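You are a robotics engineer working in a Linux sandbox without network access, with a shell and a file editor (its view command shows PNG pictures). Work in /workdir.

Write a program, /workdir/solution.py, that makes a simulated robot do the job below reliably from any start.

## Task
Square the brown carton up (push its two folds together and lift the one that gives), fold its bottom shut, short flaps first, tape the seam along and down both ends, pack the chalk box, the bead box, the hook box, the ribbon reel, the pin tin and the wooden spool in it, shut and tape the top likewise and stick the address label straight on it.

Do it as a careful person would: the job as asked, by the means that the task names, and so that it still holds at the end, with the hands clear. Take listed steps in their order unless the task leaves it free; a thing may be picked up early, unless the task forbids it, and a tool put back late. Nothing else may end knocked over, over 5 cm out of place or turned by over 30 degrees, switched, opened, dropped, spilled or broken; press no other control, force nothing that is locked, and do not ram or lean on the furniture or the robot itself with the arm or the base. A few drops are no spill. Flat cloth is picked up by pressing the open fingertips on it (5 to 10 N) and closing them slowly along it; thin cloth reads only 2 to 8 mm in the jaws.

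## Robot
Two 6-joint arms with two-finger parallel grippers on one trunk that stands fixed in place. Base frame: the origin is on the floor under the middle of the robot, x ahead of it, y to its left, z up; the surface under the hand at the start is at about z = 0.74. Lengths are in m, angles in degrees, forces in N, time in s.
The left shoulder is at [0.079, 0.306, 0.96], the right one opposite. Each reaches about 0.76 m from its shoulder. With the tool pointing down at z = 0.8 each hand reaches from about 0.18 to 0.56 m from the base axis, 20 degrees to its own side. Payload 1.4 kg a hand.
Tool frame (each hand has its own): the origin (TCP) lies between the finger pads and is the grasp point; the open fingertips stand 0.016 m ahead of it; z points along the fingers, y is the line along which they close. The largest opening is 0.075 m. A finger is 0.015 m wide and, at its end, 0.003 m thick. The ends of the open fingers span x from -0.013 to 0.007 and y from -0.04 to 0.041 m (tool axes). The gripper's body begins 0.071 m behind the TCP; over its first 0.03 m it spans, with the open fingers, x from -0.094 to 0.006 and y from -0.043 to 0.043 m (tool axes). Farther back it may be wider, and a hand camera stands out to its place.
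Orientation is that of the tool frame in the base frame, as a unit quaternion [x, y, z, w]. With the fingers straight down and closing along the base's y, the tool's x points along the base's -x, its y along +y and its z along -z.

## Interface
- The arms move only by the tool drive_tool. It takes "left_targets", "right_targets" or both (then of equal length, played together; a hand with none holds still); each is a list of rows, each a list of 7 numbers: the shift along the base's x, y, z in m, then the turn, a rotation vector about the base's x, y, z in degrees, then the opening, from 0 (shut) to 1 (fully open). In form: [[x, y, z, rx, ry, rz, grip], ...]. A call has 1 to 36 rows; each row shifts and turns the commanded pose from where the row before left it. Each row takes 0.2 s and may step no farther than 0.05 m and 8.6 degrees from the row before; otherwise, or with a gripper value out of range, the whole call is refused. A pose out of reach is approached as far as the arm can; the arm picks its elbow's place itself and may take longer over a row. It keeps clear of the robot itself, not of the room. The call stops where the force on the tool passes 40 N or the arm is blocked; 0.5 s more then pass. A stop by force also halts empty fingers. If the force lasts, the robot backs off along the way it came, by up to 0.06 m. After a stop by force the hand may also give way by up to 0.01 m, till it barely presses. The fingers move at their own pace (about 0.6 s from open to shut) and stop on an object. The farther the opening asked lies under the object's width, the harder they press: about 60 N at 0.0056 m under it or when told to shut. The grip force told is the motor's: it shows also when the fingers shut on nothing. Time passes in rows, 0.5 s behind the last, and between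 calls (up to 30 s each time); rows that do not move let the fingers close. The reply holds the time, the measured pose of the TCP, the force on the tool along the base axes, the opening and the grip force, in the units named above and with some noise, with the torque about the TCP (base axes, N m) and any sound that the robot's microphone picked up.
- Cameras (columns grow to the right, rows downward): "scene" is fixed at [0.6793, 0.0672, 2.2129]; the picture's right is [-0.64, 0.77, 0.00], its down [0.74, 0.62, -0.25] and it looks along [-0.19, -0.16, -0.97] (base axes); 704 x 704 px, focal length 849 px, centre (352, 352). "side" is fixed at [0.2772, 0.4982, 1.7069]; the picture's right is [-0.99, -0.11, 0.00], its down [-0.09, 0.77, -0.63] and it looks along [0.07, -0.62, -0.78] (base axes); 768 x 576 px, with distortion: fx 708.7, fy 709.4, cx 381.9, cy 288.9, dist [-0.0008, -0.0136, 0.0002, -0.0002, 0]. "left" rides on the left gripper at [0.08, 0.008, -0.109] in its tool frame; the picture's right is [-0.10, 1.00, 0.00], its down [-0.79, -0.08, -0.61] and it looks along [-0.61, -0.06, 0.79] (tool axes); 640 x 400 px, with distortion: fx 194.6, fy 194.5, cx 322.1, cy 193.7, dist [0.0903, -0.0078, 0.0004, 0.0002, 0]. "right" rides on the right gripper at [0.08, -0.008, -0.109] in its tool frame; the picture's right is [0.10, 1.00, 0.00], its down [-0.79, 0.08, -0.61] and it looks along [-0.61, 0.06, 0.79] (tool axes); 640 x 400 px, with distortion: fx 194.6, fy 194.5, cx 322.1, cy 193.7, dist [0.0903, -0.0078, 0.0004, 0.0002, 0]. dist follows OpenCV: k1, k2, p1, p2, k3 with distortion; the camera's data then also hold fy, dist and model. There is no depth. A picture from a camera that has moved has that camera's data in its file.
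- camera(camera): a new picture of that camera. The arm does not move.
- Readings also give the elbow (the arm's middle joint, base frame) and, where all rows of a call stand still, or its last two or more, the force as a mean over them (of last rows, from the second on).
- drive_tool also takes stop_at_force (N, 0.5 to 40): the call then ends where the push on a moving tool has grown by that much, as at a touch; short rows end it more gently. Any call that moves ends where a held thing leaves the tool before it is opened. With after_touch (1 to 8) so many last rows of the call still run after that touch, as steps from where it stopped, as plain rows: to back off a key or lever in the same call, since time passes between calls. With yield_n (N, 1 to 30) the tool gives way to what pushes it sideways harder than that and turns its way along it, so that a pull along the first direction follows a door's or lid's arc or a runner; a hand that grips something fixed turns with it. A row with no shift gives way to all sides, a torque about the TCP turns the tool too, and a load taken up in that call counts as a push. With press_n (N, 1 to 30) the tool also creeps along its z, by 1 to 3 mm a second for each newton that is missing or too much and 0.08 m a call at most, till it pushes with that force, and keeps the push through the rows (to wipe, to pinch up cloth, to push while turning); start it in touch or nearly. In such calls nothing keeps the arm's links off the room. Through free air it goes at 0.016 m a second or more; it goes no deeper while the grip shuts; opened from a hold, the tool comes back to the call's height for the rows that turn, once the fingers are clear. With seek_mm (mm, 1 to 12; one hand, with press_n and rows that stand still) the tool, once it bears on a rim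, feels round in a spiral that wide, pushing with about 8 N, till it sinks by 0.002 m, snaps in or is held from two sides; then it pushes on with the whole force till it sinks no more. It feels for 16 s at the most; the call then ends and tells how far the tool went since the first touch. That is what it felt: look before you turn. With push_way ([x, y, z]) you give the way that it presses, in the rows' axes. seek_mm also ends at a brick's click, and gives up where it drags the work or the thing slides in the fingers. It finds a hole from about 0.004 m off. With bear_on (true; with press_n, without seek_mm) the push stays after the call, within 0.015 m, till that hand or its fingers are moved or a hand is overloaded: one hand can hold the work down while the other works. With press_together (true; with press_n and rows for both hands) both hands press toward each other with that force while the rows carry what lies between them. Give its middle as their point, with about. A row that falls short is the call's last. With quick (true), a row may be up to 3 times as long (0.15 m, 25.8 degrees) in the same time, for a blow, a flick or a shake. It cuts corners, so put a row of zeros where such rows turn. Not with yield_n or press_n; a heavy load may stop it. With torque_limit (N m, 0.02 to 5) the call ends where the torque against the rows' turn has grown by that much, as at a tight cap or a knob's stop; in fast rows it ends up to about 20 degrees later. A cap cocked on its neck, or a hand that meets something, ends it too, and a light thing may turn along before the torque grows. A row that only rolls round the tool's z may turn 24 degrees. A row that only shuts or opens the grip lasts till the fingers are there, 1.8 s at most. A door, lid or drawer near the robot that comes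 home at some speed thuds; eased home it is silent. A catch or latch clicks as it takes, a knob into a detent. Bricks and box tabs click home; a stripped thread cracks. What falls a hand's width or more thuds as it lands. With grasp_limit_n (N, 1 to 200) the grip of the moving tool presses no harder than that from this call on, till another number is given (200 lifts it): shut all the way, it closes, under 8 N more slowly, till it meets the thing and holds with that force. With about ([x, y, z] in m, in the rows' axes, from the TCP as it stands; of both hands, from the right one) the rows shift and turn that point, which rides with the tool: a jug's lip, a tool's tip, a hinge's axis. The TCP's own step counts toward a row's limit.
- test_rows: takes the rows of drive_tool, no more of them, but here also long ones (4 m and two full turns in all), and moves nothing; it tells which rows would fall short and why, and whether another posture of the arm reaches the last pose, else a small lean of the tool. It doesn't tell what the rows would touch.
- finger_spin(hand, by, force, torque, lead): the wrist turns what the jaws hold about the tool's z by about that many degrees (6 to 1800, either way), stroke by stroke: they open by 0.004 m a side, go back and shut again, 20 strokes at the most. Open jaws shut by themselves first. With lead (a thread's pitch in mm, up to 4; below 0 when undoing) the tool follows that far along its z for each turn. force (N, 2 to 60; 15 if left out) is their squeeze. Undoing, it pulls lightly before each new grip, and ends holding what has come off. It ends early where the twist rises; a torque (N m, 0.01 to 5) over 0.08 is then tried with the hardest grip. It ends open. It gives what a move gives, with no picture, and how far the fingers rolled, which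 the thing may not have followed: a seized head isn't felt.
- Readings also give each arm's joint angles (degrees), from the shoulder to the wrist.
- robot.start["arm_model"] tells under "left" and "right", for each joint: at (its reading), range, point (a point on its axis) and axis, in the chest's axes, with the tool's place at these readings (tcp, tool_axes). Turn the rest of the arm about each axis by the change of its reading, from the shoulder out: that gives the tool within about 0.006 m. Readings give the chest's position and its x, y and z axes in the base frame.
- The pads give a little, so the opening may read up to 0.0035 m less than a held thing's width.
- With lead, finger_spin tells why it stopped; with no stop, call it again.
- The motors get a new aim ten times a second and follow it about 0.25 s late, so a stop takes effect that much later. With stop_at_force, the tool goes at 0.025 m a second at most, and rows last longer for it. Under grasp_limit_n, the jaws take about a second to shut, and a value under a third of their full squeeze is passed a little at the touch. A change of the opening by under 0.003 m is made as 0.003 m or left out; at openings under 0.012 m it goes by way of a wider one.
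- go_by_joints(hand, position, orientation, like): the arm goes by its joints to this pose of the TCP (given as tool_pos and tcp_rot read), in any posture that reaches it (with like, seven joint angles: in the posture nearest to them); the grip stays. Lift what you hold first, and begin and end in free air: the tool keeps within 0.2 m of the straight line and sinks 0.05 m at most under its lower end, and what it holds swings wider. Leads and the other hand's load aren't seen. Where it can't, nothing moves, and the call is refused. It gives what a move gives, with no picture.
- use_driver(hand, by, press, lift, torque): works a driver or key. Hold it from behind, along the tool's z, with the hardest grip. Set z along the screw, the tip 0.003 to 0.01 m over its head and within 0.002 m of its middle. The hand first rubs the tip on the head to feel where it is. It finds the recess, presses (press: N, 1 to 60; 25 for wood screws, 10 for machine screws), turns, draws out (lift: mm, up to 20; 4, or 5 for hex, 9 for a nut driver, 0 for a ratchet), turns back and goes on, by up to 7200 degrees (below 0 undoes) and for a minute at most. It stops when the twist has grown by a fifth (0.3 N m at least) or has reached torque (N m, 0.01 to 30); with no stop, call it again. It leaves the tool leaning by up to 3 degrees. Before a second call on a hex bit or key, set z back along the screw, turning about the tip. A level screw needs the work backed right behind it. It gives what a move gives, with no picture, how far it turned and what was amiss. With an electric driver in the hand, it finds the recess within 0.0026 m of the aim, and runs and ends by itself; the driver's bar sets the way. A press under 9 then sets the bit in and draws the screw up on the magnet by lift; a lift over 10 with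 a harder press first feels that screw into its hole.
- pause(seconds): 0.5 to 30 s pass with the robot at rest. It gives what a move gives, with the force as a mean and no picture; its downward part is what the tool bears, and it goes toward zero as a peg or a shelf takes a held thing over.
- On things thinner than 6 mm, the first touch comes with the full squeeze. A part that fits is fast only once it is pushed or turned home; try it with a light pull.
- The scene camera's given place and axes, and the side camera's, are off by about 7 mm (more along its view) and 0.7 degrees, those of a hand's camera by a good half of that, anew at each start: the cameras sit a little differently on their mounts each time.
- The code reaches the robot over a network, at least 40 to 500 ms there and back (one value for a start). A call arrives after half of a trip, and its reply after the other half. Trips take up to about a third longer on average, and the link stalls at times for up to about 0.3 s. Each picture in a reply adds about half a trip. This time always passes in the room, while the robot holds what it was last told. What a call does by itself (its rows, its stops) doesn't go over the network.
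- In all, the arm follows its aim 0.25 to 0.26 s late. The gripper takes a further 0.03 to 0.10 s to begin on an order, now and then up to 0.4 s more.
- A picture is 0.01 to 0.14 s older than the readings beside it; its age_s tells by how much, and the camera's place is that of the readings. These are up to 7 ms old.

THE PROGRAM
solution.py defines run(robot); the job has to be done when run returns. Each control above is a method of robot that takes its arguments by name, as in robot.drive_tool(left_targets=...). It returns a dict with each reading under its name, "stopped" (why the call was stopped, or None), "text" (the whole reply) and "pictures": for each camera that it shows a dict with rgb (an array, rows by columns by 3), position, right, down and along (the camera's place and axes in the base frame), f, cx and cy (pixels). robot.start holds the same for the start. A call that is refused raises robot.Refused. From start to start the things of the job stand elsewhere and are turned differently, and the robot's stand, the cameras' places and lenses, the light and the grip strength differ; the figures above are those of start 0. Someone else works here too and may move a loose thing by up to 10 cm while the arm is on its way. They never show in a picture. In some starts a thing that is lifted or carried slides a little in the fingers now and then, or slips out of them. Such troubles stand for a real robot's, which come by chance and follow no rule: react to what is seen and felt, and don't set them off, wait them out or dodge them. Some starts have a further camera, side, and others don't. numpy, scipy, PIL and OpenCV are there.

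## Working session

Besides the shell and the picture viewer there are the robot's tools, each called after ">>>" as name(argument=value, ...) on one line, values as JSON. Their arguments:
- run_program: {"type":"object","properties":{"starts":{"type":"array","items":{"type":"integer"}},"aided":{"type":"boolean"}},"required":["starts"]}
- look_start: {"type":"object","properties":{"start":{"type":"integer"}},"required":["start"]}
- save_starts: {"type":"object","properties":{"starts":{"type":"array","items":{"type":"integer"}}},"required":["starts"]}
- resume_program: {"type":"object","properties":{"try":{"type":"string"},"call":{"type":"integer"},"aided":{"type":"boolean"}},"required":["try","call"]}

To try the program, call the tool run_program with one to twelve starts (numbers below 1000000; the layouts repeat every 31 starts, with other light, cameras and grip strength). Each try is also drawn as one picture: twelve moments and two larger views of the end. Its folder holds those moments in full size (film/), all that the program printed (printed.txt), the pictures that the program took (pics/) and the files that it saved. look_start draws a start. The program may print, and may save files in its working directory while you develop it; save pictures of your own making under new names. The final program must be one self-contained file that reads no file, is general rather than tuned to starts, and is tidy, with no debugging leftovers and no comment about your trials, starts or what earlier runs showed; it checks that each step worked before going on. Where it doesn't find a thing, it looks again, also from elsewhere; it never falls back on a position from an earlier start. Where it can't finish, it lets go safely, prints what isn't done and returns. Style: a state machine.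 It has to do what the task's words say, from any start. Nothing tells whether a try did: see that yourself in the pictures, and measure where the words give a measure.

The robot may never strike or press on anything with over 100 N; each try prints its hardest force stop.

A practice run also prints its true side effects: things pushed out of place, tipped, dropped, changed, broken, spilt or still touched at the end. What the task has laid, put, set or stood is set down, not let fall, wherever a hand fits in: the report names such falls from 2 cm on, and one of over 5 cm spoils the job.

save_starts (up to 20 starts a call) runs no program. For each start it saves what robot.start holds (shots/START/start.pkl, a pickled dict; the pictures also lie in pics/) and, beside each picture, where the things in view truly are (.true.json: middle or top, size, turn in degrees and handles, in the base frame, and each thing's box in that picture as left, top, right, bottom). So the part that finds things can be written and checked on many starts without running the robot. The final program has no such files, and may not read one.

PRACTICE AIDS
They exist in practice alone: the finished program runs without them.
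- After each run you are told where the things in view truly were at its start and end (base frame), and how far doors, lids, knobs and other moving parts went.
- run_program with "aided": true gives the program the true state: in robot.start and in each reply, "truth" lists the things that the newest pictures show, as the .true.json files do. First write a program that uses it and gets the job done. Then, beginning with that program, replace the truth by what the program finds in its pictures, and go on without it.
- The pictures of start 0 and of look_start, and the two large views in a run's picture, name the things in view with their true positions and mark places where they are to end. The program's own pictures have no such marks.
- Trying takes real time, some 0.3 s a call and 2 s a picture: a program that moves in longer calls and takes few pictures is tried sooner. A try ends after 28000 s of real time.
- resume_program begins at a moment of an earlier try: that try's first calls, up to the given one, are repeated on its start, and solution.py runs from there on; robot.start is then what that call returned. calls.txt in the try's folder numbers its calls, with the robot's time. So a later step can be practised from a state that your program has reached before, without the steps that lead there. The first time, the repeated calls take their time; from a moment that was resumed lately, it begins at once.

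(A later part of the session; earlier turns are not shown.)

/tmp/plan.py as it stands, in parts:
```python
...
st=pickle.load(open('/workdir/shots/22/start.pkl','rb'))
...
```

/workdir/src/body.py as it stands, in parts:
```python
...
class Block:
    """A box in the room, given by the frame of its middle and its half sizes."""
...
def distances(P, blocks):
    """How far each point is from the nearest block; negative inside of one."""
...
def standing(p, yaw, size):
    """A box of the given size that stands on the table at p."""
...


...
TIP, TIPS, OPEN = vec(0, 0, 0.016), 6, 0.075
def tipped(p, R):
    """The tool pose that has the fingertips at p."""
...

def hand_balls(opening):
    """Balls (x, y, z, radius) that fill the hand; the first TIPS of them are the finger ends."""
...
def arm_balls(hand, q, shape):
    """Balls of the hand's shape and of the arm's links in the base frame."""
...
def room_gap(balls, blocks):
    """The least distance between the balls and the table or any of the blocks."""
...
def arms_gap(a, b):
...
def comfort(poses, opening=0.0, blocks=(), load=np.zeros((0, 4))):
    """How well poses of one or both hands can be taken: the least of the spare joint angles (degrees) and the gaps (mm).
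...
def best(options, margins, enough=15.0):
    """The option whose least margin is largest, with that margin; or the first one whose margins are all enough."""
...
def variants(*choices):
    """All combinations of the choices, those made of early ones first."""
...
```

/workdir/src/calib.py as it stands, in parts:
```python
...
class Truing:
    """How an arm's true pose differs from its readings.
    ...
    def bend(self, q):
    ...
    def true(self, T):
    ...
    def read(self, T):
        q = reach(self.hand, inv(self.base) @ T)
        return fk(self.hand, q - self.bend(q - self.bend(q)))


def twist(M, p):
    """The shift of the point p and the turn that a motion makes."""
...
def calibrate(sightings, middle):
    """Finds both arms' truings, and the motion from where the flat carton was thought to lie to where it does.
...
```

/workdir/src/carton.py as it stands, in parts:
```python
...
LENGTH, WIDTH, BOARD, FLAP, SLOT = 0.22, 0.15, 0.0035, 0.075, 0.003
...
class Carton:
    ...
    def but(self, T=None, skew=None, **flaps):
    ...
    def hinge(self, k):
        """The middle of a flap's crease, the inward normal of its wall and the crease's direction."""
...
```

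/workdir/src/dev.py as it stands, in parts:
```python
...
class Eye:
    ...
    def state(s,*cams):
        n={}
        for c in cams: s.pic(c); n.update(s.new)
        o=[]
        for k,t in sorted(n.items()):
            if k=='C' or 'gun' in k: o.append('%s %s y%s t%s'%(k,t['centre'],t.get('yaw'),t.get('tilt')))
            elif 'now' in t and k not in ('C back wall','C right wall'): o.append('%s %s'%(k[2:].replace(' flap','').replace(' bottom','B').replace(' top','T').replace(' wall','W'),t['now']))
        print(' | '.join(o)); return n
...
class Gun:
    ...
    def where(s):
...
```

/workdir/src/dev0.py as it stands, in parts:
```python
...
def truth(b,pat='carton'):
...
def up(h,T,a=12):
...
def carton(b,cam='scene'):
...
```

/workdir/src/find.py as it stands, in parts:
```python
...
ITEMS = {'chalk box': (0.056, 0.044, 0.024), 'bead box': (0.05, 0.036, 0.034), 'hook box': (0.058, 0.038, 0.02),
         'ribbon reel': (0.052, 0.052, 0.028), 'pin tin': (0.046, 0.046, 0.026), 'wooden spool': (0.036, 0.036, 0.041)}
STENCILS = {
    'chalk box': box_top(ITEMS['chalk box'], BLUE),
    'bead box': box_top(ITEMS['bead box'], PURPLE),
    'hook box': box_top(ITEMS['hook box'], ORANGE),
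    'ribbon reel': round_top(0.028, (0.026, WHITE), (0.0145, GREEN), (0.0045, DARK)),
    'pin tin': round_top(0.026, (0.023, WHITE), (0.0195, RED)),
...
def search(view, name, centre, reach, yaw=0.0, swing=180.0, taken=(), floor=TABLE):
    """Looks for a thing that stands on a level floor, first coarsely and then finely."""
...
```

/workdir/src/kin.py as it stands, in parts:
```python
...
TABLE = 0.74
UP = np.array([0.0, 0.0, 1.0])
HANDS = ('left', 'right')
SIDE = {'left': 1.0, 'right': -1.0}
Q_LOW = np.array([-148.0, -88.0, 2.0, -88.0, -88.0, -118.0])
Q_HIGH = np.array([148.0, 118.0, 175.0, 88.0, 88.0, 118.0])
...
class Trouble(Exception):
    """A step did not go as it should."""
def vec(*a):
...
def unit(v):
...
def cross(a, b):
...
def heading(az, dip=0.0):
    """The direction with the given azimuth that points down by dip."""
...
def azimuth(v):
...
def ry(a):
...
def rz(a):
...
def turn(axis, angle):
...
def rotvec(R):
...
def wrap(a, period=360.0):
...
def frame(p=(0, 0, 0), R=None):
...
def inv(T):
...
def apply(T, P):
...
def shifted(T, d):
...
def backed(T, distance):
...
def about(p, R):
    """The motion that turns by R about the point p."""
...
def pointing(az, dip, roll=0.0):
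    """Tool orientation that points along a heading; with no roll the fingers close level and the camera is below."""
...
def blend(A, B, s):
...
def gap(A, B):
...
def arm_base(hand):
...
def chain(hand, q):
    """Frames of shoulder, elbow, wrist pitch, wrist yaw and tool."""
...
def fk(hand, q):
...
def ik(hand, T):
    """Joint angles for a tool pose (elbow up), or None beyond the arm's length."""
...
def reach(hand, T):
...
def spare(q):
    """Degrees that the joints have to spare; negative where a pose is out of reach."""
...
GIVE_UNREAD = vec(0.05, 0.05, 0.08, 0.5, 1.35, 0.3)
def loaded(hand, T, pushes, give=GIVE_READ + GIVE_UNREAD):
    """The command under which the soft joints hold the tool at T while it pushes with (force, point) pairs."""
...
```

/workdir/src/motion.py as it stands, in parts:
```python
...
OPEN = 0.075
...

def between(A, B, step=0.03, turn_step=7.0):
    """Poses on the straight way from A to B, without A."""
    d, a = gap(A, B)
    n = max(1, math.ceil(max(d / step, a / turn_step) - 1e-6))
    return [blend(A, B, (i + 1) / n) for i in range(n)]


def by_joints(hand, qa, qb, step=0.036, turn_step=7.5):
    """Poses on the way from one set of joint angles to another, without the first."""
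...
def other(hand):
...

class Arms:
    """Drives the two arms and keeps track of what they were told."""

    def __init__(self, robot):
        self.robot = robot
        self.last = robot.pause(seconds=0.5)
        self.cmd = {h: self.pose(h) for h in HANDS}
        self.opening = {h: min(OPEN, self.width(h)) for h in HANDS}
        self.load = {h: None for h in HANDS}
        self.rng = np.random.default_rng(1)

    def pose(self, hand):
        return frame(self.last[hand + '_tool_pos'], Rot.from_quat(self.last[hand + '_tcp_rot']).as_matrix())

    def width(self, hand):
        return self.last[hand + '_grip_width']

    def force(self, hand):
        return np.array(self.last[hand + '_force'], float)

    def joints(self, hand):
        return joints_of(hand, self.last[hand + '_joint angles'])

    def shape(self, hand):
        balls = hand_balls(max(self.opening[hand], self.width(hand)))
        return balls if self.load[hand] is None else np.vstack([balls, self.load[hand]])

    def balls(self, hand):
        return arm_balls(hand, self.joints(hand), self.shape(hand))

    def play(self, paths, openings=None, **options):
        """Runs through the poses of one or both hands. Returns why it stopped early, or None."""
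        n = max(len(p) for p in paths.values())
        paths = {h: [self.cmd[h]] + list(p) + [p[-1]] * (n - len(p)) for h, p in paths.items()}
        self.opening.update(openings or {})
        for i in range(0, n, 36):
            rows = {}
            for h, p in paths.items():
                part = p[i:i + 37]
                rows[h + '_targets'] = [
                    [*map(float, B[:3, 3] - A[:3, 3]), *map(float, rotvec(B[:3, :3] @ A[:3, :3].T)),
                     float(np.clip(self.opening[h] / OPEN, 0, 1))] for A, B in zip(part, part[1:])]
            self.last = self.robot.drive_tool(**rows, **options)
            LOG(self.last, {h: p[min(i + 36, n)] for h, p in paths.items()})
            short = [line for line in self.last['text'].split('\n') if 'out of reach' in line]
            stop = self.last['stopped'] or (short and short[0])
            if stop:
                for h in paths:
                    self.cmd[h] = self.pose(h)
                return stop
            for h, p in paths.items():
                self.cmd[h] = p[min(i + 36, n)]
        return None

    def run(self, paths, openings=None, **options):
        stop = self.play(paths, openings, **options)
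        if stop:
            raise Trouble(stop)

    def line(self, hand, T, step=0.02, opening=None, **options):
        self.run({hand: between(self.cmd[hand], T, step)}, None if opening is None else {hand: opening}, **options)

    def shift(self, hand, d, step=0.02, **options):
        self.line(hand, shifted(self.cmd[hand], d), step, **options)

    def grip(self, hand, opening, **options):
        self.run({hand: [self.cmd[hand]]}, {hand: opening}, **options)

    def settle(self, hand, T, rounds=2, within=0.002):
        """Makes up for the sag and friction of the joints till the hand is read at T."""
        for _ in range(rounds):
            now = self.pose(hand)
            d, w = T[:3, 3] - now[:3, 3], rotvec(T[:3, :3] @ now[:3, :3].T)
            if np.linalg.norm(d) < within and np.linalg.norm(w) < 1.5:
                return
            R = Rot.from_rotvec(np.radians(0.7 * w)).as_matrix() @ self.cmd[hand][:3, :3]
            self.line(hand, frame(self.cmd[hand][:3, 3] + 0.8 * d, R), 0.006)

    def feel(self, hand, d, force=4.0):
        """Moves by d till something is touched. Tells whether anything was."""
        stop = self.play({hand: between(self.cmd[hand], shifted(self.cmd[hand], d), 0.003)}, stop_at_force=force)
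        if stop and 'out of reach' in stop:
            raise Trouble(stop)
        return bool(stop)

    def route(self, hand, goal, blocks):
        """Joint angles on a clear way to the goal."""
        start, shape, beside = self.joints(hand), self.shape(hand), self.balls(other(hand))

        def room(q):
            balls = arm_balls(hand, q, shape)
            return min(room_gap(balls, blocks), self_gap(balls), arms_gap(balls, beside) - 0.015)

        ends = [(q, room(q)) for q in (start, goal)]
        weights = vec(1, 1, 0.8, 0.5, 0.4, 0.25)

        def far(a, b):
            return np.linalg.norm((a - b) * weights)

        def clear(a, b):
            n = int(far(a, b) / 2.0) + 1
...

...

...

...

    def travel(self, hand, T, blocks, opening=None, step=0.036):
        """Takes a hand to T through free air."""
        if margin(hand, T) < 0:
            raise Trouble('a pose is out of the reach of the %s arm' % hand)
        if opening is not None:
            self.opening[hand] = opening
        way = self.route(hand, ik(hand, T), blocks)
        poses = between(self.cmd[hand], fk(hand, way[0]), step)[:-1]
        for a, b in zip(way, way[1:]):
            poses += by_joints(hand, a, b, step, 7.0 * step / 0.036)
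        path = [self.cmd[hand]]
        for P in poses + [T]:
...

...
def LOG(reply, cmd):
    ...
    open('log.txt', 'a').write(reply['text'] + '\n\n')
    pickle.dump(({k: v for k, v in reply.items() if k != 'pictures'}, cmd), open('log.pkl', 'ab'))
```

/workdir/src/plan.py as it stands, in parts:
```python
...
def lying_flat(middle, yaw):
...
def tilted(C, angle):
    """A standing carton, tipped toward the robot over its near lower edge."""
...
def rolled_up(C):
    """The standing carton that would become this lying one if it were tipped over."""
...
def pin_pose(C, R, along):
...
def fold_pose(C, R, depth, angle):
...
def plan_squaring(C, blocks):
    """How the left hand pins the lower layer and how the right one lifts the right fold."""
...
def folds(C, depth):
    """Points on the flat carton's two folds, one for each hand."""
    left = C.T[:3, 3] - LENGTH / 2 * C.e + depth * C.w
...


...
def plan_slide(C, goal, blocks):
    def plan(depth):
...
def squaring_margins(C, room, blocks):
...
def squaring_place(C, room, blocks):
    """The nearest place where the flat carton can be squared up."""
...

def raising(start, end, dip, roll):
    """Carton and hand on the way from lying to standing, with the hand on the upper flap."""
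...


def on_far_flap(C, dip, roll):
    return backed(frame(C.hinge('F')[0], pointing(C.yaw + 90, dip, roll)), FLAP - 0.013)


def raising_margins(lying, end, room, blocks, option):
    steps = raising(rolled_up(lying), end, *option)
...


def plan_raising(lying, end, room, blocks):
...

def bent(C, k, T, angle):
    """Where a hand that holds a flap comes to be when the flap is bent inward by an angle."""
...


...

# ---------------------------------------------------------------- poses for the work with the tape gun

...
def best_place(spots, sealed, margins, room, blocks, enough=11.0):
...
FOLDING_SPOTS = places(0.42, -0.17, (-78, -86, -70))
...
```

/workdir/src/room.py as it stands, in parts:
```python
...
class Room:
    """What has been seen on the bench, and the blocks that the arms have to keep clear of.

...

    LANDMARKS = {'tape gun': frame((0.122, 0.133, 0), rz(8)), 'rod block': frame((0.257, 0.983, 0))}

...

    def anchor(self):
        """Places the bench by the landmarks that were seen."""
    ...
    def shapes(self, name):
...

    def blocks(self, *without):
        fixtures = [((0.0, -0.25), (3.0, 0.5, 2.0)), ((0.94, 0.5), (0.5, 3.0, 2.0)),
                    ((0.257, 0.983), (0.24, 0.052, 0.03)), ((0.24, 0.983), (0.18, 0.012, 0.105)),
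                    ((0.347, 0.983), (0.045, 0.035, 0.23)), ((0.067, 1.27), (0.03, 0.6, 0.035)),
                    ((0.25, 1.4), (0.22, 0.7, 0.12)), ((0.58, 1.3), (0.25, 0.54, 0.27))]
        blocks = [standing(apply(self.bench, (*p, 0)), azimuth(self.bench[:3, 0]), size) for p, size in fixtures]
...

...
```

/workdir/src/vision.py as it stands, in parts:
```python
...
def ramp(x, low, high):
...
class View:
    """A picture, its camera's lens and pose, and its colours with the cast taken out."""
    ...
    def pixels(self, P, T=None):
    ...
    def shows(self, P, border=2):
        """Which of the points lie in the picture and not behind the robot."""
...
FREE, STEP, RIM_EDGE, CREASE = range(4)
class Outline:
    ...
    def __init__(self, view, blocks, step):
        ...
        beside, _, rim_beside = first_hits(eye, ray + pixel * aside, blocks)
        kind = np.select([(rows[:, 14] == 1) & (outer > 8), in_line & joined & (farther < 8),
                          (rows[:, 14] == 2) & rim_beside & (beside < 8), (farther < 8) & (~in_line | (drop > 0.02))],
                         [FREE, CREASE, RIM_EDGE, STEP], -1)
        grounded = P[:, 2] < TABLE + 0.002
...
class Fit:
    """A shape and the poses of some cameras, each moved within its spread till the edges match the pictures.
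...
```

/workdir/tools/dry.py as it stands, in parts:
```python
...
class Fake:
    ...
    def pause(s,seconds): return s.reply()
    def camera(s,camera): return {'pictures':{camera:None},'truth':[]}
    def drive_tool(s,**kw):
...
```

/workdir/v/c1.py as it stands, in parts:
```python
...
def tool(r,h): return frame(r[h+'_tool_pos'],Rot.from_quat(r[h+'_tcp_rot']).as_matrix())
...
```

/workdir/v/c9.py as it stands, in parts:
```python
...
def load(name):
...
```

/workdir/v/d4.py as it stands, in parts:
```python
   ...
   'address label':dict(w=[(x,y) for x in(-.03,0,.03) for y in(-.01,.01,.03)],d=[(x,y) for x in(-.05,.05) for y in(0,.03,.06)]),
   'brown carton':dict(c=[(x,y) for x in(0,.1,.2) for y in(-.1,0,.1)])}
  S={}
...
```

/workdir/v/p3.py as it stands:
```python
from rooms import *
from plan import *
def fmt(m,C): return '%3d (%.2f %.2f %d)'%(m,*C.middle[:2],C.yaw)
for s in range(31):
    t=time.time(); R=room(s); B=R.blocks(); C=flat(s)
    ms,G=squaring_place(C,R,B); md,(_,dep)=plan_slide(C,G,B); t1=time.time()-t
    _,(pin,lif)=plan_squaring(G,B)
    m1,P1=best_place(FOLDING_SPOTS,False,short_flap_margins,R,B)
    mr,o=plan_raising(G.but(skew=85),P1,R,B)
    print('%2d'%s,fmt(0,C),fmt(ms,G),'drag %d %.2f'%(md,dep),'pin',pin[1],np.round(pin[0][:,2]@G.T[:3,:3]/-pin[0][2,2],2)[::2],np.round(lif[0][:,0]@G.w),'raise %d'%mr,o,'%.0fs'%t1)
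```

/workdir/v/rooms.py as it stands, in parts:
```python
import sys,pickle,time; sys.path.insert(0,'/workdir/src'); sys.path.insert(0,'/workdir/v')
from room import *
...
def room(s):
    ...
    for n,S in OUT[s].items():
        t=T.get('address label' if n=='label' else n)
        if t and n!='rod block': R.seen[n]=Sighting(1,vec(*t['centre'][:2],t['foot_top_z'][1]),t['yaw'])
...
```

```bash
cd /workdir && python3 - <<'E'
s=open('src/motion.py').read()
route=s[s.index("    def route("):s.index("    def travel(")]
head=s[s.index("def between("):s.index("class Arms:")]
open('src/motion.py','w').write('''from plan import *


# ---------------------------------------------------------------- moving the arms

PARK = {'left': vec(25, -12, 95, 70, 0, 0), 'right': vec(5, -25, 85, 70, 0, 0)}
NO_LOAD = np.zeros((0, 4))


'''+head+'''class Arms:
    """Drives the two arms. Poses are true ones unless they are called read; cmd is what a hand was last told."""

    def __init__(self, robot):
        self.robot = robot
        self.last = robot.pause(seconds=0.5)
        self.sent = {h: self.read(h) for h in HANDS}
        self.opening = {h: min(OPEN, self.width(h)) for h in HANDS}
        self.load = dict.fromkeys(HANDS, NO_LOAD)
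        self.sounds = []
        self.rng = np.random.default_rng(1)
        self.true_up({h: Truing(h) for h in HANDS})

    def true_up(self, truing):
        self.truing = truing
        self.cmd = {h: truing[h].true(self.sent[h]) for h in HANDS}

    def read(self, hand):
        return frame(self.last[hand + '_tool_pos'], Rot.from_quat(self.last[hand + '_tcp_rot']).as_matrix())

    def pose(self, hand, pushes=()):
        T = self.truing[hand].true(self.read(hand))
        return loaded(hand, T, pushes, -GIVE_UNREAD) if pushes else T

    def tip(self, hand, pushes=()):
        return apply(self.pose(hand, pushes), TIP)

    def width(self, hand):
        return self.last[hand + '_grip_width']

    def force(self, hand):
        return np.array(self.last[hand + '_force'], float)

    def joints(self, hand):
        return reach(hand, self.pose(hand))

    def shape(self, hand):
        return np.vstack([hand_balls(max(self.opening[hand], self.width(hand))), self.load[hand]])

    def balls(self, hand):
        return arm_balls(hand, self.joints(hand), self.shape(hand))

    def play(self, paths, openings=None, **options):
        """Runs through the poses of one or both hands. Returns why it stopped early, or None."""
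        self.opening.update(openings or {})
        aims = [{h: self.sent[h] for h in paths}]
        for i in range(max(len(p) for p in paths.values())):
            was, goal = aims[-1], {h: self.truing[h].read(p[min(i, len(p) - 1)]) for h, p in paths.items()}
            n = int(np.max([vec(*gap(was[h], goal[h])) / (0.049, 8.5) for h in paths])) + 1
            aims += [{h: blend(was[h], goal[h], (k + 1) / n) for h in paths} for k in range(n)]
        for i in range(0, len(aims) - 1, 36):
            part = aims[i:i + 37]
            rows = {h + '_targets': [[*map(float, (b[h] - a[h])[:3, 3]), *map(float, rotvec(b[h][:3, :3] @ a[h][:3, :3].T)),
                                      float(np.clip(self.opening[h] / OPEN, 0, 1))] for a, b in zip(part, part[1:])]
                    for h in paths}
            self.last = self.robot.drive_tool(**rows, **options)
            lines = self.last['text'].split('\\n')
            self.sounds += [s.strip() for line in lines if line.startswith('heard:') for s in line[6:].split(',')]
            stop = self.last['stopped'] or next((line for line in lines if 'out of reach' in line), None)
            if stop:
                self.sent.update({h: self.read(h) for h in paths})
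                self.cmd.update({h: self.pose(h) for h in paths})
                return stop
            self.sent.update(part[-1])
        self.cmd.update({h: p[-1] for h, p in paths.items()})
        return None

    def run(self, paths, openings=None, **options):
        stop = self.play(paths, openings, **options)
        if stop:
            raise Trouble(stop)

    def line(self, hand, *poses, step=0.02, opening=None, **options):
        path = [self.cmd[hand]]
        for T in poses:
            path += between(path[-1], T, step)
        self.run({hand: path[1:]}, None if opening is None else {hand: opening}, **options)

    def both(self, *pairs, step=0.02):
        """Moves the two hands together through pairs of poses."""
        paths = {h: [self.cmd[h]] for h in HANDS}
        for pair in pairs:
            n = max(len(between(paths[h][-1], pair[h], step)) for h in HANDS)
            for h in HANDS:
                paths[h] += [blend(paths[h][-1], pair[h], (i + 1) / n) for i in range(n)]
        self.run({h: p[1:] for h, p in paths.items()})

    def shift(self, hand, d, **options):
        self.line(hand, shifted(self.cmd[hand], d), **options)

    def grip(self, hand, opening, **options):
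        self.run({hand: [self.cmd[hand]]}, {hand: opening}, **options)

    def settle(self, hand, T, within=0.0015):
        """Makes up for the friction of the joints till the fingertips are where T has them."""
        for _ in range(2):
            miss = apply(T, TIP) - self.tip(hand)
            if np.abs(miss).max() > within:
                self.shift(hand, 0.7 * miss, step=0.004)

    def feel(self, hand, d, force=4.0):
        """Moves by d till something is touched, and tells where the fingertips then are."""
        stop = self.play({hand: between(self.cmd[hand], shifted(self.cmd[hand], d), 0.002)}, stop_at_force=force)
        if not stop or 'out of reach' in stop:
            raise Trouble(stop or 'the %s hand found nothing to touch' % hand)
        return self.tip(hand)

'''+route+'''    def travel(self, hand, T, blocks, opening=None, step=0.036):
        """Takes a hand to T through free air."""
        if opening is not None:
            self.opening[hand] = opening
        way = self.route(hand, reach(hand, T), blocks)
        self.run({hand: [P for a, b in zip(way, way[1:]) for P in by_joints(hand, a, b, step, 7.5 * step / 0.036)]})

    def park(self, hand, blocks):
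        if np.abs(self.joints(hand) - PARK[hand]).max() > 6:
            self.travel(hand, fk(hand, PARK[hand]), blocks)
''')
s=open('src/calib.py').read()
s=s.replace("return fk(self.hand, q - self.bend(q - self.bend(q)))","return fk(self.hand, np.clip(q - self.bend(q - self.bend(q)), Q_LOW - 1, Q_HIGH + 1))")
open('src/calib.py','w').write(s)
s=open('src/plan.py').read()
a=s.index("def raising("); b=s.index("def on_far_flap")
s=s[:a]+'''def raising(lying, end, dip, roll, height):
    """Carton and hand on the way from lying to standing, with the hand on the upper flap."""
    start, steps = rolled_up(lying), []
    for share, tilt, more, lift in ((0, 90, 0, 0), (0.05, 75, 0.2, 0.002), (0.25, 55, 0.55, 0.6 * height),
                                    (0.6, 38, 0.75, height), (1, 26, 0.87, height), (1, 16, 0.94, 0.003), (1, 0, 1, 0)):
        C = tilted(start.but(blend(start.T, end.T, share)), tilt)
        C = C.but(shifted(C.T, lift * UP))
        steps.append((C, on_far_flap(C, dip + (80 - dip) * more, roll)))
    return steps


'''+s[b:]
a=s.index("def raising_margins"); b=s.index("def bent(")
s=s[:a]+'''def plan_raising(lying, end, blocks):
    def margins(option):
        steps = raising(lying, end, *option)
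        yield comfort({'right': backed(steps[0][1], 0.035)}, 0.04, blocks) + 4
        for C, T in steps[::-1]:
            yield comfort({'right': T}, 0, blocks)
        for C, T in steps[2:-1]:
            yield 1000 * distances(C.points(), blocks).min()

    return best(variants((32, 42, 52), (-90, 90), (0.02, 0.06)), margins, 10)


'''+s[b:]
open('src/plan.py','w').write(s)
s=open('src/vision.py').read()
s=s.replace('''                          (rows[:, 14] == 2) & rim_beside & (beside < 8), (farther < 8) & (~in_line | (drop > 0.02))],
                         [FREE, CREASE, RIM_EDGE, STEP], -1)''','''                          (rows[:, 14] == 2) & rim_beside & (beside < 8) & ~hinged, (farther < 8) & (~in_line | (drop > 0.02))],
                         [FREE, CREASE, RIM_EDGE, STEP], -1)''')
s=s.replace('''        kind = np.select(''','''        hinged = np.sum([distances(P, [block]) < 0.0045 for block in blocks], axis=0) > 1
        kind = np.select(''')
open('src/vision.py','w').write(s)
E
cat > src/eyes.py <<'E'
from motion import *


# ---------------------------------------------------------------- looking

EYE = vec(0.08, 0, -0.109)


def looking(target, az, dip, distance, roll):
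    """A tool pose from which the hand's camera sees a point clear of the fingers."""
    R = pointing(az, dip, roll) @ ry(14)
    return frame(target - distance * heading(az, dip) - R @ EYE, R)


def vantages(hand, target, distances=(0.38, 0.32, 0.45)):
    """Poses for looking at a point, the handiest first."""
    az, s = azimuth(target - arm_base(hand)), SIDE[hand]
    options = variants((20, 45, 0, 70, -25), (45, 32, 60, 75), distances, (0, 45, -45, 90, -90))
    return (looking(target, az - s * swing, dip, distance, s * roll) for swing, dip, distance, roll in options)


class Eyes:
    """Takes pictures and places them in the true frame."""

    def __init__(self, robot, arms):
        self.robot, self.arms = robot, arms
        self.mount, self.scene_move, self.scene_eye, self.doubt = {}, np.eye(4), None, 6.0

    def look(self, camera):
        view = View(self.robot.camera(camera=camera)['pictures'][camera])
        view.camera, view.given = camera, view.T
        view.reads, view.shapes = ({h: get(h) for h in HANDS} for get in (self.arms.read, self.arms.shape))
        if camera in HANDS:
            self.mount.setdefault(camera, inv(view.reads[camera]) @ view.T)
            view.reads[camera] = view.T @ inv(self.mount[camera])
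            view.shapes[camera] = hand_balls(self.arms.width(camera))[:-4]
        return self.place(view)

    def place(self, view):
        tools = {h: self.arms.truing[h].true(view.reads[h]) for h in HANDS}
        view.hidden = np.vstack([arm_balls(h, reach(h, tools[h]), view.shapes[h]) for h in HANDS])
        if view.camera in HANDS:
            view.tool = tools[view.camera]
            view.T = view.tool @ self.arms.truing[view.camera].mount @ self.mount[view.camera]
            view.pivot, view.spread = view.tool[:3, 3], self.doubt * vec(0.003, 0.003, 0.003, 0.6, 0.6, 0.6)
        else:
            view.T = self.scene_move @ view.given
            view.pivot, view.spread = vec(0.45, -0.2, TABLE), vec(0.002, 0.002, 0.004, 0.3, 0.3, 0.25)
            self.scene_eye = view.T[:3, 3]
        return view

    def unblocked(self, hand, T, target, radius):
        """By how many millimetres an arm in this pose keeps out of the scene camera's view of a ball."""
        balls = arm_balls(hand, reach(hand, T), hand_balls(0))
        return 1000 * (np.linalg.norm(np.cross(balls[:, :3] - target, unit(self.scene_eye - target)), axis=1) - balls[:, 3] - radius).min()

    def watch(self, hand, target, radius, blocks, skip=0, **options):
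        """Takes a hand to where both it and the scene camera see a ball; skip leaves out the handiest poses."""
        beside = self.arms.balls(other(hand))

        def margins(T):
            yield comfort({hand: T}, 0.03, blocks)
            balls = arm_balls(hand, reach(hand, T), hand_balls(0.03))
            yield 1000 * min(room_gap(balls, blocks) - 0.025, arms_gap(balls, beside) - 0.05)
            yield 12 + 0.05 * self.unblocked(hand, T, target, radius)

        poses = (T for T in itertools.islice(vantages(hand, target, **options), skip, None) if spare(ik(hand, T)) > 0)
        margin, T = best(poses, margins, 12)
        if margin < 2:
            return False
        d, a = gap(T, self.arms.cmd[hand])
        if d > 0.03 or a > 6:
            self.arms.travel(hand, T, blocks)
        return True


def roughly(view, C):
    """The carton moved and turned on the table to where the view is brownest."""
    grid = np.array([(x, y, 0) for x in (-0.9, 0, 0.9) for y in (-0.8, 0.8)])
    P = np.vstack([apply(b.T, grid * b.half) for b in C.blocks()])
    shifts = np.array([(x, y, 0) for x in np.arange(-12, 13) * 0.0125 for y in np.arange(-12, 13) * 0.0125])
    brown, found = view.brown(), []
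    for yaw in range(-40, 41, 8):
        M = about(C.middle, rz(yaw))
        Q = apply(M, P) + shifts[:, None]
        score = np.where(view.shows(Q.reshape(-1, 3)).reshape(Q.shape[:2]), view.read(brown, view.pixels(Q)), 0.6).mean(axis=1)
        score -= 0.1 * np.linalg.norm(shifts, axis=1) + 0.0003 * abs(yaw)
        found.append((score.max(), shifted(M, shifts[score.argmax()])))
    return C.but(max(found, key=lambda f: f[0])[1] @ C.T)
E
cat > src/job1.py <<'E'
from eyes import *


# ---------------------------------------------------------------- keeping track of things

SURE = {'flat carton': 0.35, 'rod block': 0.45, 'sheet': 0.55, 'label': 0.72, 'tape gun': 0.8}


def loose(place=0.008, yaw=3.0, skew=0.0, short=0.0, long=0.0, tilt=0.0):
    """How far the carton's pose and shape may be from what is thought."""
    return vec(place, place, 0.002 * tilt, tilt, tilt, yaw, skew, short, short, long, long) + 1e-6


class Bench:
    """What the robot knows of the bench and the carton, and how it finds that out."""

    def __init__(self, robot):
        self.arms = Arms(robot)
        self.eyes = Eyes(robot, self.arms)
        self.room = Room()
        self.carton = None

    def around(self, *without):
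        """All that a travelling arm has to keep clear of."""
        return self.room.blocks(*without) + (self.carton.blocks() if self.carton else [])

    def park(self, hands=HANDS):
        for hand in sorted(hands, key=lambda h: -self.arms.pose(h)[2, 3]):
            self.arms.park(hand, self.around())

    def go(self, hand, T, opening=None, blocks=None, **options):
        """Takes a hand to T; the other one, if it is idle and in the way, makes room."""
        goal = arm_balls(hand, reach(hand, T), self.arms.shape(hand))
        if arms_gap(goal, self.arms.balls(other(hand))) < 0.1:
            self.park([other(hand)])
        self.arms.travel(hand, T, self.around() if blocks is None else blocks, opening, **options)

    def go_both(self, poses, opening):
        goal = arm_balls('left', reach('left', poses['left']), hand_balls(opening))
        for hand in HANDS if arms_gap(goal, self.arms.balls('right')) > 0.04 else HANDS[::-1]:
            self.arms.travel(hand, poses[hand], self.around(), opening)

    def region(self, name):
        """Where a thing is looked for: middle, reach, yaw, its swing, and the places that others take up."""
        room = self.room
        if name == 'flat carton':
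            return vec(0.47, -0.22, TABLE), (0.28, 0.35), -88, 48
        if room.bench is None:
            ahead = {'rod block': (0.06, 0.5, 0), 'tape gun': (-0.07, -0.34, 0)}[name]
            return self.carton.middle + ahead, 0.2, 5, 25
        yaw = azimuth(room.bench[:3, 0])
        if name in Room.LANDMARKS:
            T = room.bench @ Room.LANDMARKS[name]
            return T[:3, 3], 0.13, azimuth(T[:3, 0]), 25
        if name == 'sheet':
            return apply(room.bench, (0.43, 0.48, 0)), 0.13, yaw, 25
        if name == 'label':
            return apply(room.bench, (0.37, 0.82, 0)), 0.2, yaw - 90, 55
        taken = [standing(apply(room.bench, (*p, 0)), yaw, (1, 1, 0.2)) for p in ((-0.5, 0.8), (0.4, 1.45))]
        taken += [Block(b.T, b.half + 0.012) for n in room.seen if n not in (name, 'rod block') for b in room.shapes(n)]
        taken += [Block(shifted(b.T, lift * UP), b.half + 0.008) for b in self.carton.blocks() for lift in (0.015, 0.035)]
        return apply(room.bench, (0.23, 0.74, 0)), 0.29, 0, 180, taken

    def views_of(self, target, reach):
        """One view after another of a patch of the table: the scene camera's, then the hands' from several sides."""
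        yield self.eyes.look('scene')
        hands = sorted(HANDS, key=lambda h: np.linalg.norm(target - arm_base(h)))
        for i, (x, y) in enumerate(((0, 0), (-0.5, 0), (0.5, 0), (0, -0.5), (0, 0.5))):
            hand = hands[i == 3]
            if self.eyes.watch(hand, target + np.max(reach) * vec(x, y, 0), 0.15, self.around(), 25 * i, distances=(0.3, 0.36, 0.43)):
                yield self.eyes.look(hand)
                yield self.eyes.look('scene')

    def find(self, name, views=()):
        """Looks for a thing, first in the given views and then in new ones."""
        self.room.seen.pop(name, None)
        region = self.region(name)
        for view in itertools.chain(views, self.views_of(*region[:2])):
            sighting = search(view, name, *region)
            if sighting.score > SURE.get(name, 0.6):
                return sighting
        raise Trouble('the %s was not found' % name)

    def note(self, name, views=()):
        self.room.seen[name] = self.find(name, views)

    def true_up(self, scene):
        """Views the flat carton from many poses to learn how the arms and cameras truly lie. Returns the views."""
        arms, C, sightings, views = self.arms, self.carton, [], []
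        blocks = [Block(b.T, b.half + 0.025) for b in self.around()] + [standing((0.6, 0), 0, (0.85, 2, 0.1))]
        for hand in HANDS:
            poses = [T for T in vantages(hand, C.middle, (0.29, 0.38)) if spare(ik(hand, T)) > 10
                     and comfort({hand: T}, 0, blocks) > 10 and T[2, 3] > TABLE + 0.14]
            joints = np.array([ik(hand, T) for T in poses]) * vec(2, 2, 2, 1, 1, 0.7)
            picked = [0]
            while len(picked) < 5:
                picked.append(int(np.linalg.norm(joints[:, None] - joints[picked], axis=2).min(axis=1).argmax()))
            for i in sorted(picked[1:], key=lambda k: joints[k, 5]) + [0]:
                arms.travel(hand, poses[i], blocks, 0)
                view = self.eyes.look(hand)
                fit = Fit(C, loose(0, 0), [view])
                views.append(view)
                if fit.found > 80 and fit.support > 0.5:
                    sightings.append((hand, view.reads[hand], fit.moves[0] @ view.tool @ arms.truing[hand].mount,
                                      fit.P[-6:, -6:] * np.outer(view.spread, view.spread)))
            arms.park(hand, blocks)
        again = Fit(C, loose(0.004, 1), [self.eyes.look('scene')])
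        if again.support < 0.5 or np.linalg.norm(again.shape.middle - C.middle) > 0.003:
            raise Trouble('the carton moved while it was measured')
        truing, slide, misses = calibrate(sightings, C.middle)
        if min(sum(s[0] == h and m < 60 for s, m in zip(sightings, misses)) for h in HANDS) < 3:
            raise Trouble('the views of the carton do not agree')
        arms.true_up(truing)
        self.carton, self.eyes.doubt = C.but(slide @ C.T), 1.0
        scene.pivot, scene.spread = scene.T[:3, 3], vec(0.007, 0.007, 0.012, 0.7, 0.7, 0.7)
        self.eyes.scene_move = Fit(self.carton, loose(0, 0), [scene]).moves[0] @ self.eyes.scene_move
        return [self.eyes.place(view) for view in [scene] + views]

    def locate(self, spread, watchers=HANDS, cameras=()):
        """Fits the carton to the pictures of the scene camera, of some hands that go to look and of other cameras."""
        watchers = [h for h in watchers if self.eyes.watch(h, self.carton.middle, 0.16, self.around())]
        views = [self.eyes.look(camera) for camera in ('scene', *watchers, *cameras)]
        fit = Fit(self.carton, spread, views)
        if fit.support < 0.6:
            wider = Fit(roughly(views[0], self.carton), np.maximum(2 * spread, loose(0.015, 6)), views)
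            fit = max(fit, wider, key=lambda f: f.found)
        if fit.support < 0.4:
            raise Trouble('the carton does not look as it should')
        self.carton = fit.shape
        return self.carton
E
python3 - <<'E'
s=open('/workdir/src/room.py').read()
s=s.replace('''    def blocks(self, *without):
''','''    def blocks(self, *without):
        if self.bench is None:
            return [standing(p, 0, size) for p, size in (((0.6, 0), (0.85, 2, 0.1)), ((0.5, -0.81), (2, 0.5, 2)),
                                                         ((0.9, 0), (0.5, 2, 0.27)), ((0.8, 0.6), (0.55, 0.95, 0.24)))]
''')
open('/workdir/src/room.py','w').write(s)
E
cat > src/job2.py <<'E'
from job1 import *


# ---------------------------------------------------------------- handling the carton

def required(plan, what):
    margin, option = plan
    if margin < 0.5:
        raise Trouble('there is no room to ' + what)
    return option


class Folder(Bench):
    """The moves that shift, open, turn and fold the carton."""

    def touch_table(self, hand, T):
        """Feels for the table under a pose; returns by how much it seems to lie too high."""
        self.arms.line(hand, shifted(T, (TABLE + 0.012 - apply(T, TIP)[2]) * UP))
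        error = self.arms.feel(hand, -0.03 * UP)[2] - TABLE
        if abs(error) > 0.009:
            raise Trouble('something is in the way of the fingers')
        return error

    def clamped(self, points, turns, force):
        """The commands under which the two fingertips push toward each other at the points."""
        way = force * unit(points['right'] - points['left'])
        return {h: loaded(h, tipped(points[h], turns[h]), [(SIDE[h] * way, points[h])]) for h in HANDS}

    def slide_flat(self, goal):
        arms, C = self.arms, self.carton
        turns, depth = required(plan_slide(C, goal, self.room.blocks()), 'slide the carton')
        errors = dict.fromkeys(HANDS, 0.0)

        def points(C, out, up):
            return {h: vec(*p[:2], TABLE + errors[h] + up) - SIDE[h] * out * C.e for h, p in folds(C, depth).items()}

        self.go_both(self.clamped(points(C, 0.011, 0.06), turns, 0), 0)
        C = self.unmoved(loose(0.004, 1))
        for h in HANDS:
            errors[h] = self.touch_table(h, tipped(points(C, 0.011, 0)[h], turns[h]))
        arms.both(self.clamped(points(C, 0.011, 0.002), turns, 0), self.clamped(points(C, 0.002, 0.002), turns, 3), step=0.004)
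        way = [C.but(blend(C.T, goal.T, s)) for s in (0.25, 0.5, 0.75, 1)]
        arms.both(*[self.clamped(points(c, 0.002, 0.002), turns, 3) for c in way], step=0.007)
        self.carton = goal
        arms.both(*[self.clamped(points(goal, 0.011, up), turns, 0) for up in (0.003, 0.07)], step=0.01)

    def unmoved(self, spread):
        """Checks with all cameras that the carton is still where the hands have come for it."""
        was = self.carton
        d, a = gap(was.T, self.locate(spread, (), HANDS).T)
        if d > 0.012 or a > 5:
            raise Trouble('the carton has been moved')
        return self.carton

    def pin_lower_layer(self, pin):
        """Sets the left fingertips on the strip of the lower layer that shows under the upper one; returns their pose."""
        arms, C = self.arms, self.carton
        T = pin_pose(C, *pin)
        T = shifted(T, self.touch_table('left', shifted(T, 0.018 * C.w)) * UP)
        arms.line('left', shifted(T, 0.018 * C.w + 0.0028 * UP), shifted(T, 0.011 * C.w + 0.0028 * UP), step=0.003)
        arms.settle('left', shifted(T, 0.011 * C.w + 0.0028 * UP), 0.0008)
        arms.shift('left', -0.014 * C.w, step=0.003)
        rise = arms.feel('left', -0.016 * UP - 0.004 * C.w)[2] - apply(T, TIP)[2] + BOARD
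        TRACE('rise', rise)
        if not 0.0015 < rise < 0.0068:
            raise Trouble('the finger missed the lower layer')
        return arms.pose('left')

    def open_up(self):
        arms = self.arms
        pin, lifter = required(plan_squaring(self.carton, self.room.blocks()), 'square the carton')
        self.go_both({'left': shifted(pin_pose(self.carton, *pin), 0.018 * self.carton.w + 0.05 * UP),
                      'right': shifted(fold_pose(self.carton, *lifter, 0), 0.018 * self.carton.e + 0.05 * UP)}, 0)
        C = self.unmoved(loose(0.004, 1))
        low = (self.touch_table('right', shifted(fold_pose(C, *lifter, 0), 0.018 * C.e)) - 0.0065) * UP
        arms.line('right', shifted(fold_pose(C, *lifter, 2), low + 0.018 * C.e))
        T = self.pin_lower_layer(pin)
        arms.line('left', loaded('left', T, [(-15 * UP, apply(T, TIP))]), step=0.004)
        C = self.locate(loose(0.004, 1.5), (), HANDS)

        def swing(angles, step):
            arms.line('right', *[shifted(fold_pose(C, *lifter, a), low - 0.009 * C.e * ramp(-a, -90, -30)) for a in angles], step=step)

        swing(range(2, 43, 8), 0.004)
        self.carton = C.but(skew=42)
        if abs(self.locate(loose(0.004, 1.5, 8), (), HANDS).skew - 42) > 15:
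            raise Trouble('the fold did not give')
        C = self.carton
        swing([*range(48, 135, 8), 134, *range(126, 69, -8)], 0.012)
        self.carton = C.but(skew=84)
        arms.shift('right', 0.03 * C.e + 0.03 * UP)
        arms.line('left', T, shifted(T, 0.025 * C.w + 0.012 * UP), step=0.008)

    def pinch(self, hand, T, force, opening=0.04):
        """Takes a flap by its edge."""
        self.go(hand, backed(T, 0.04), opening)
        self.arms.line(hand, T, step=0.012)
        self.arms.grip(hand, 0, grasp_limit_n=force)
        if not 0.0008 < self.arms.width(hand) < 0.007:
            raise Trouble('the fingers missed the flap')

    def raise_up(self, goal):
        """Stands the lying carton on its far end at the goal, squared."""
        arms, C = self.arms, self.carton
        aside = goal.but(shifted(goal.T, (0 if C.sealed else 0.018) * goal.e))
        option = required(plan_raising(C, aside, self.room.blocks()), 'stand the carton up')
        steps, roll = raising(C, aside, *option), option[1]
        edge = C.hinge('F')[0] + (FLAP - 0.002) * turn(C.e, C.flaps['F']) @ C.w + BOARD / 2 * UP
        self.pinch('right', backed(frame(edge, steps[0][1][:3, :3]), -0.011), 20, 0.055)
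        arms.line('right', *[T for _, T in steps[1:]], step=0.012)
        C = steps[-1][0].but(skew=90 if C.sealed else 78, F=6)
        self.carton = C.but(shifted(C.T, steps[-1][0].hinge('F')[0] - C.hinge('F')[0]))
        for _ in range(0 if C.sealed else 4):
            C = self.locate(loose(0.01, 3, 8, 2, 4), ['left'], ['right'])
            if abs(C.skew - 90) < 2.5:
                break
            leaning, shear = tilted(C, 6), -(WIDTH * C.g @ C.e + math.copysign(0.002, C.g @ C.e)) * C.e
            hold = inv(on_far_flap(C, 80, roll)) @ arms.cmd['right']
            T = on_far_flap(leaning, 70, roll) @ hold
            arms.line('right', T, shifted(T, shear), shifted(arms.cmd['right'], shear), step=0.008)
            self.carton = C.but(skew=90)
        arms.grip('right', 0.03)
        arms.line('right', backed(arms.cmd['right'], 0.045))
E
cat > src/job.py <<'E'
from job2 import *


# ---------------------------------------------------------------- the state machine

class Job(Folder):
    """Each state does one step, checks it and returns the next state."""

    def survey(self):
        self.park()
        scene = self.eyes.look('scene')
        flat = self.find('flat carton', [scene])
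        scene.spread = np.full(6, 1e-6)
        self.carton = Fit(lying_flat(flat.place, flat.yaw), loose(0.012, 3), [scene]).shape
        for name in ('rod block', 'sheet'):
            self.note(name, [scene])
            self.room.anchor()
        views = self.true_up(scene)
        for name in ('rod block', 'tape gun', 'sheet', 'label', *ITEMS):
            self.note(name, views[:1])
            self.room.anchor()
        self.gun_home = self.room.seen['tape gun']
        return self.make_room

    def make_room(self):
        C, blocks = self.locate(loose(0.01, 3), ()), self.room.blocks()
        margin = min(squaring_margins(C, self.room, blocks))
        if margin < 6:
            better, goal = squaring_place(C, self.room, blocks)
            if better > margin + 3:
                self.slide_flat(goal)
                self.locate(loose(0.01, 4))
        return self.square

    def square(self):
        self.open_up()
        if self.locate(loose(0.006, 2, 8, 3, 3)).skew < 60:
            raise Trouble('the carton has folded up again')
        return self.stand

    def stand(self):
        goal = required(best_place(FOLDING_SPOTS, False, short_flap_margins, self.room, self.room.blocks()), 'fold the flaps')
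        TRACE('goal', goal.middle, goal.yaw)
        self.raise_up(goal)
        self.locate(loose(0.008, 3, 5, 4, 4))
        return None

    def run(self, state):
        while state:
            CHECKPOINT(self, state)
            state = state()
E
cat >> src/kin.py <<'E'


def TRACE(*a):
    print('   ', *[np.round(x, 4) if isinstance(x, (float, np.ndarray)) else x for x in a])
E
cat > src/harness.py <<'E'
"""dev harness: counts calls, checkpoints, logs fits against the truth"""
import sys,pickle,time,traceback,builtins,os,resource
sys.path.insert(0,'/workdir/src')
import job as J, vision, find
from job import *
np.set_printoptions(suppress=True,linewidth=200)
class Spy:
    def __init__(s,robot,n=0): s.r=robot; s.n=n; s.start=robot.start; s.Refused=robot.Refused; s.truth={}; s.fresh={}; s.t=0; s.pics=0
    def __getattr__(s,k):
        if k.startswith('__') or k=='r': raise AttributeError(k)
        def call(**kw):
            r=getattr(s.r,k)(**kw); s.n+=1; s.t=r.get('time_s',s.t)
            if k=='camera':
                s.pics+=1; new={t['name'].replace('brown carton','C'):t for t in r.get('truth') or []}; s.truth.update(new); s.fresh.update(new); s.lastpic=(s.pics,kw['camera'])
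                r['pictures'][kw['camera']]['id']=s.pics
            else:
                s.fresh={}; f=sys._getframe(1); w=[]
                while f and len(w)<12: w.append('%s:%d'%(f.f_code.co_name,f.f_lineno)) if 'job' in f.f_code.co_filename else None; f=f.f_back
                extra=[l for l in r['text'].split('\n') if not l.startswith(('left_','right_','time','chest')) and 'joints allow' not in l]
                open('log.txt','a').write('%d t%.0f %s %s %s\n'%(s.n,s.t,'<'.join(w[:2]),' '.join('%s%d %s F%s w%.4f'%(h[0].upper(),len(kw[h+'_targets']),r[h+'_tool_pos'],r[h+'_force'],r[h+'_grip_width']) for h in HANDS if h+'_targets' in kw),' '.join(extra)[:200]))
            return r
        return call
    def __reduce__(s): return (int,())
def short(k): return k[2:].replace(' flap','').replace(' bottom','B').replace(' top','T').replace('front','f').replace('back','b').replace('left','l').replace('right','r')
def told(spy,C=None):
    t=spy.fresh; o=[]
    if 'C' in t:
        c=t['C']; o.append('%s y%s t%s'%(np.round((C.T[:3,3]+(WIDTH*C.g+BOARD/2*C.f if C.sealed else -BOARD/2*C.f)-c['centre'])*1000).astype(int) if C else c['centre'],c.get('yaw'),c.get('tilt')))
    w=[x['now'] if 'back' not in k else 180-x['now'] for k,x in t.items() if 'wall' in k and 'now' in x]
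    if w: o.append('sk%.0f'%w[0])
    o+=['%s%.0f'%(short(k),x['now']) for k,x in sorted(t.items()) if 'flap' in k and abs(x['now'])>0.9]
    return ' '.join(o)
def main(robot,resume=None,state=None,stop=None):
    if resume:
        run,n=resume.split('/'); import glob
        job,name=pickle.load(open(glob.glob(f'/workdir/runs/{run}*/state_{n}.pkl')[0],'rb')); spy=Spy(robot,int(n)); job.arms.robot=job.eyes.robot=spy
    else: spy=Spy(robot); job=Job(spy); name='survey'
    builtins.SPY=spy
    class Done(BaseException): pass
    def check(job,st):
        pickle.dump((job,st.__name__),open('state_%d.pkl'%spy.n,'wb')); print('==',st.__name__,'call',spy.n,'t%.0f'%spy.t,'cpu%.0f'%time.process_time())
        if stop and stop(job,st.__name__): raise Done
    builtins.CHECKPOINT=check
    vi=View.__init__
    def vinit(s,p): vi(s,p); s.id=p.get('id')
    View.__init__=vinit
    fi=Fit.__init__
    def finit(s,shape,spread,views,*a):
        fi(s,shape,spread,views,*a); C=s.shape
        pickle.dump((spy.n,shape,spread,[(v.id,v.T,v.hidden,v.spread,v.pivot) for v in views],C,s.moves,dict(spy.fresh)),open('fits.pkl','ab'))
        if spread[0]>1e-5: print('  fit@%d %s (%.3f %.3f %.0f) sk%.0f %s sup%.2f n%d |'%(spy.n,''.join(v.camera[0] for v in views),*C.middle[:2],C.yaw,C.skew,' '.join('%s%.0f'%kv for kv in C.flaps.items() if abs(kv[1])>0.9),s.support,s.found),told(spy,C))
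    Fit.__init__=finit
    import job1
    cal=job1.calibrate
    def cal2(S,m): r=cal(S,m); print('  cal',np.round(r[2]).astype(int),np.round(twist(r[1],m),3)); return r
    job1.calibrate=cal2
    se=find.search
    def search2(view,name,*a,**k):
        S=se(view,name,*a,**k); t=spy.truth.get({'label':'address label','tape gun':'red tape gun'}.get(name,name))
        e=t and np.round((S.place-(vec(*t['centre'])+(rz(t['yaw'])@vec(-.0937,-.0165,0) if name=='tape gun' else 0)))[:2]*1000).astype(int)
        pickle.dump((spy.n,name,a,k,(view.id,view.T,view.hidden,view.spread,view.pivot),S,t),open('finds.pkl','ab'))
        if S.score<0.7 and name!='rod block' or view.camera!='scene' or (t and np.abs(e).max()>5 and name!='rod block'): print('  see@%d'%spy.n,name,view.camera,'%.2f'%S.score,e,t and STENCILS[name].period and round(wrap(S.yaw-t['yaw'],STENCILS[name].period)))
        return S
    for m in list(sys.modules.values()):
        if getattr(m,'search',None) is se: m.search=search2
    try: job.run(getattr(job,state or name) if not callable(state) else type(job.run)(state,job))
    except Done: pass
    except Exception:
        print(''.join(traceback.format_exc().splitlines(True)[-7:]))
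    for c in ('scene','left','right'): spy.camera(camera=c)
    print('END call',spy.n,'t%.0f'%spy.t,'cpu%.0f'%time.process_time(),'mem%d'%(resource.getrusage(0).ru_maxrss/1024),told(spy))
E
cat > solution.py <<'E'
import sys; sys.path.insert(0,'/workdir/src')
def run(robot):
    import harness; harness.main(robot)
E
cd src && python3 -c "import harness"
```

```text
(no output)
```

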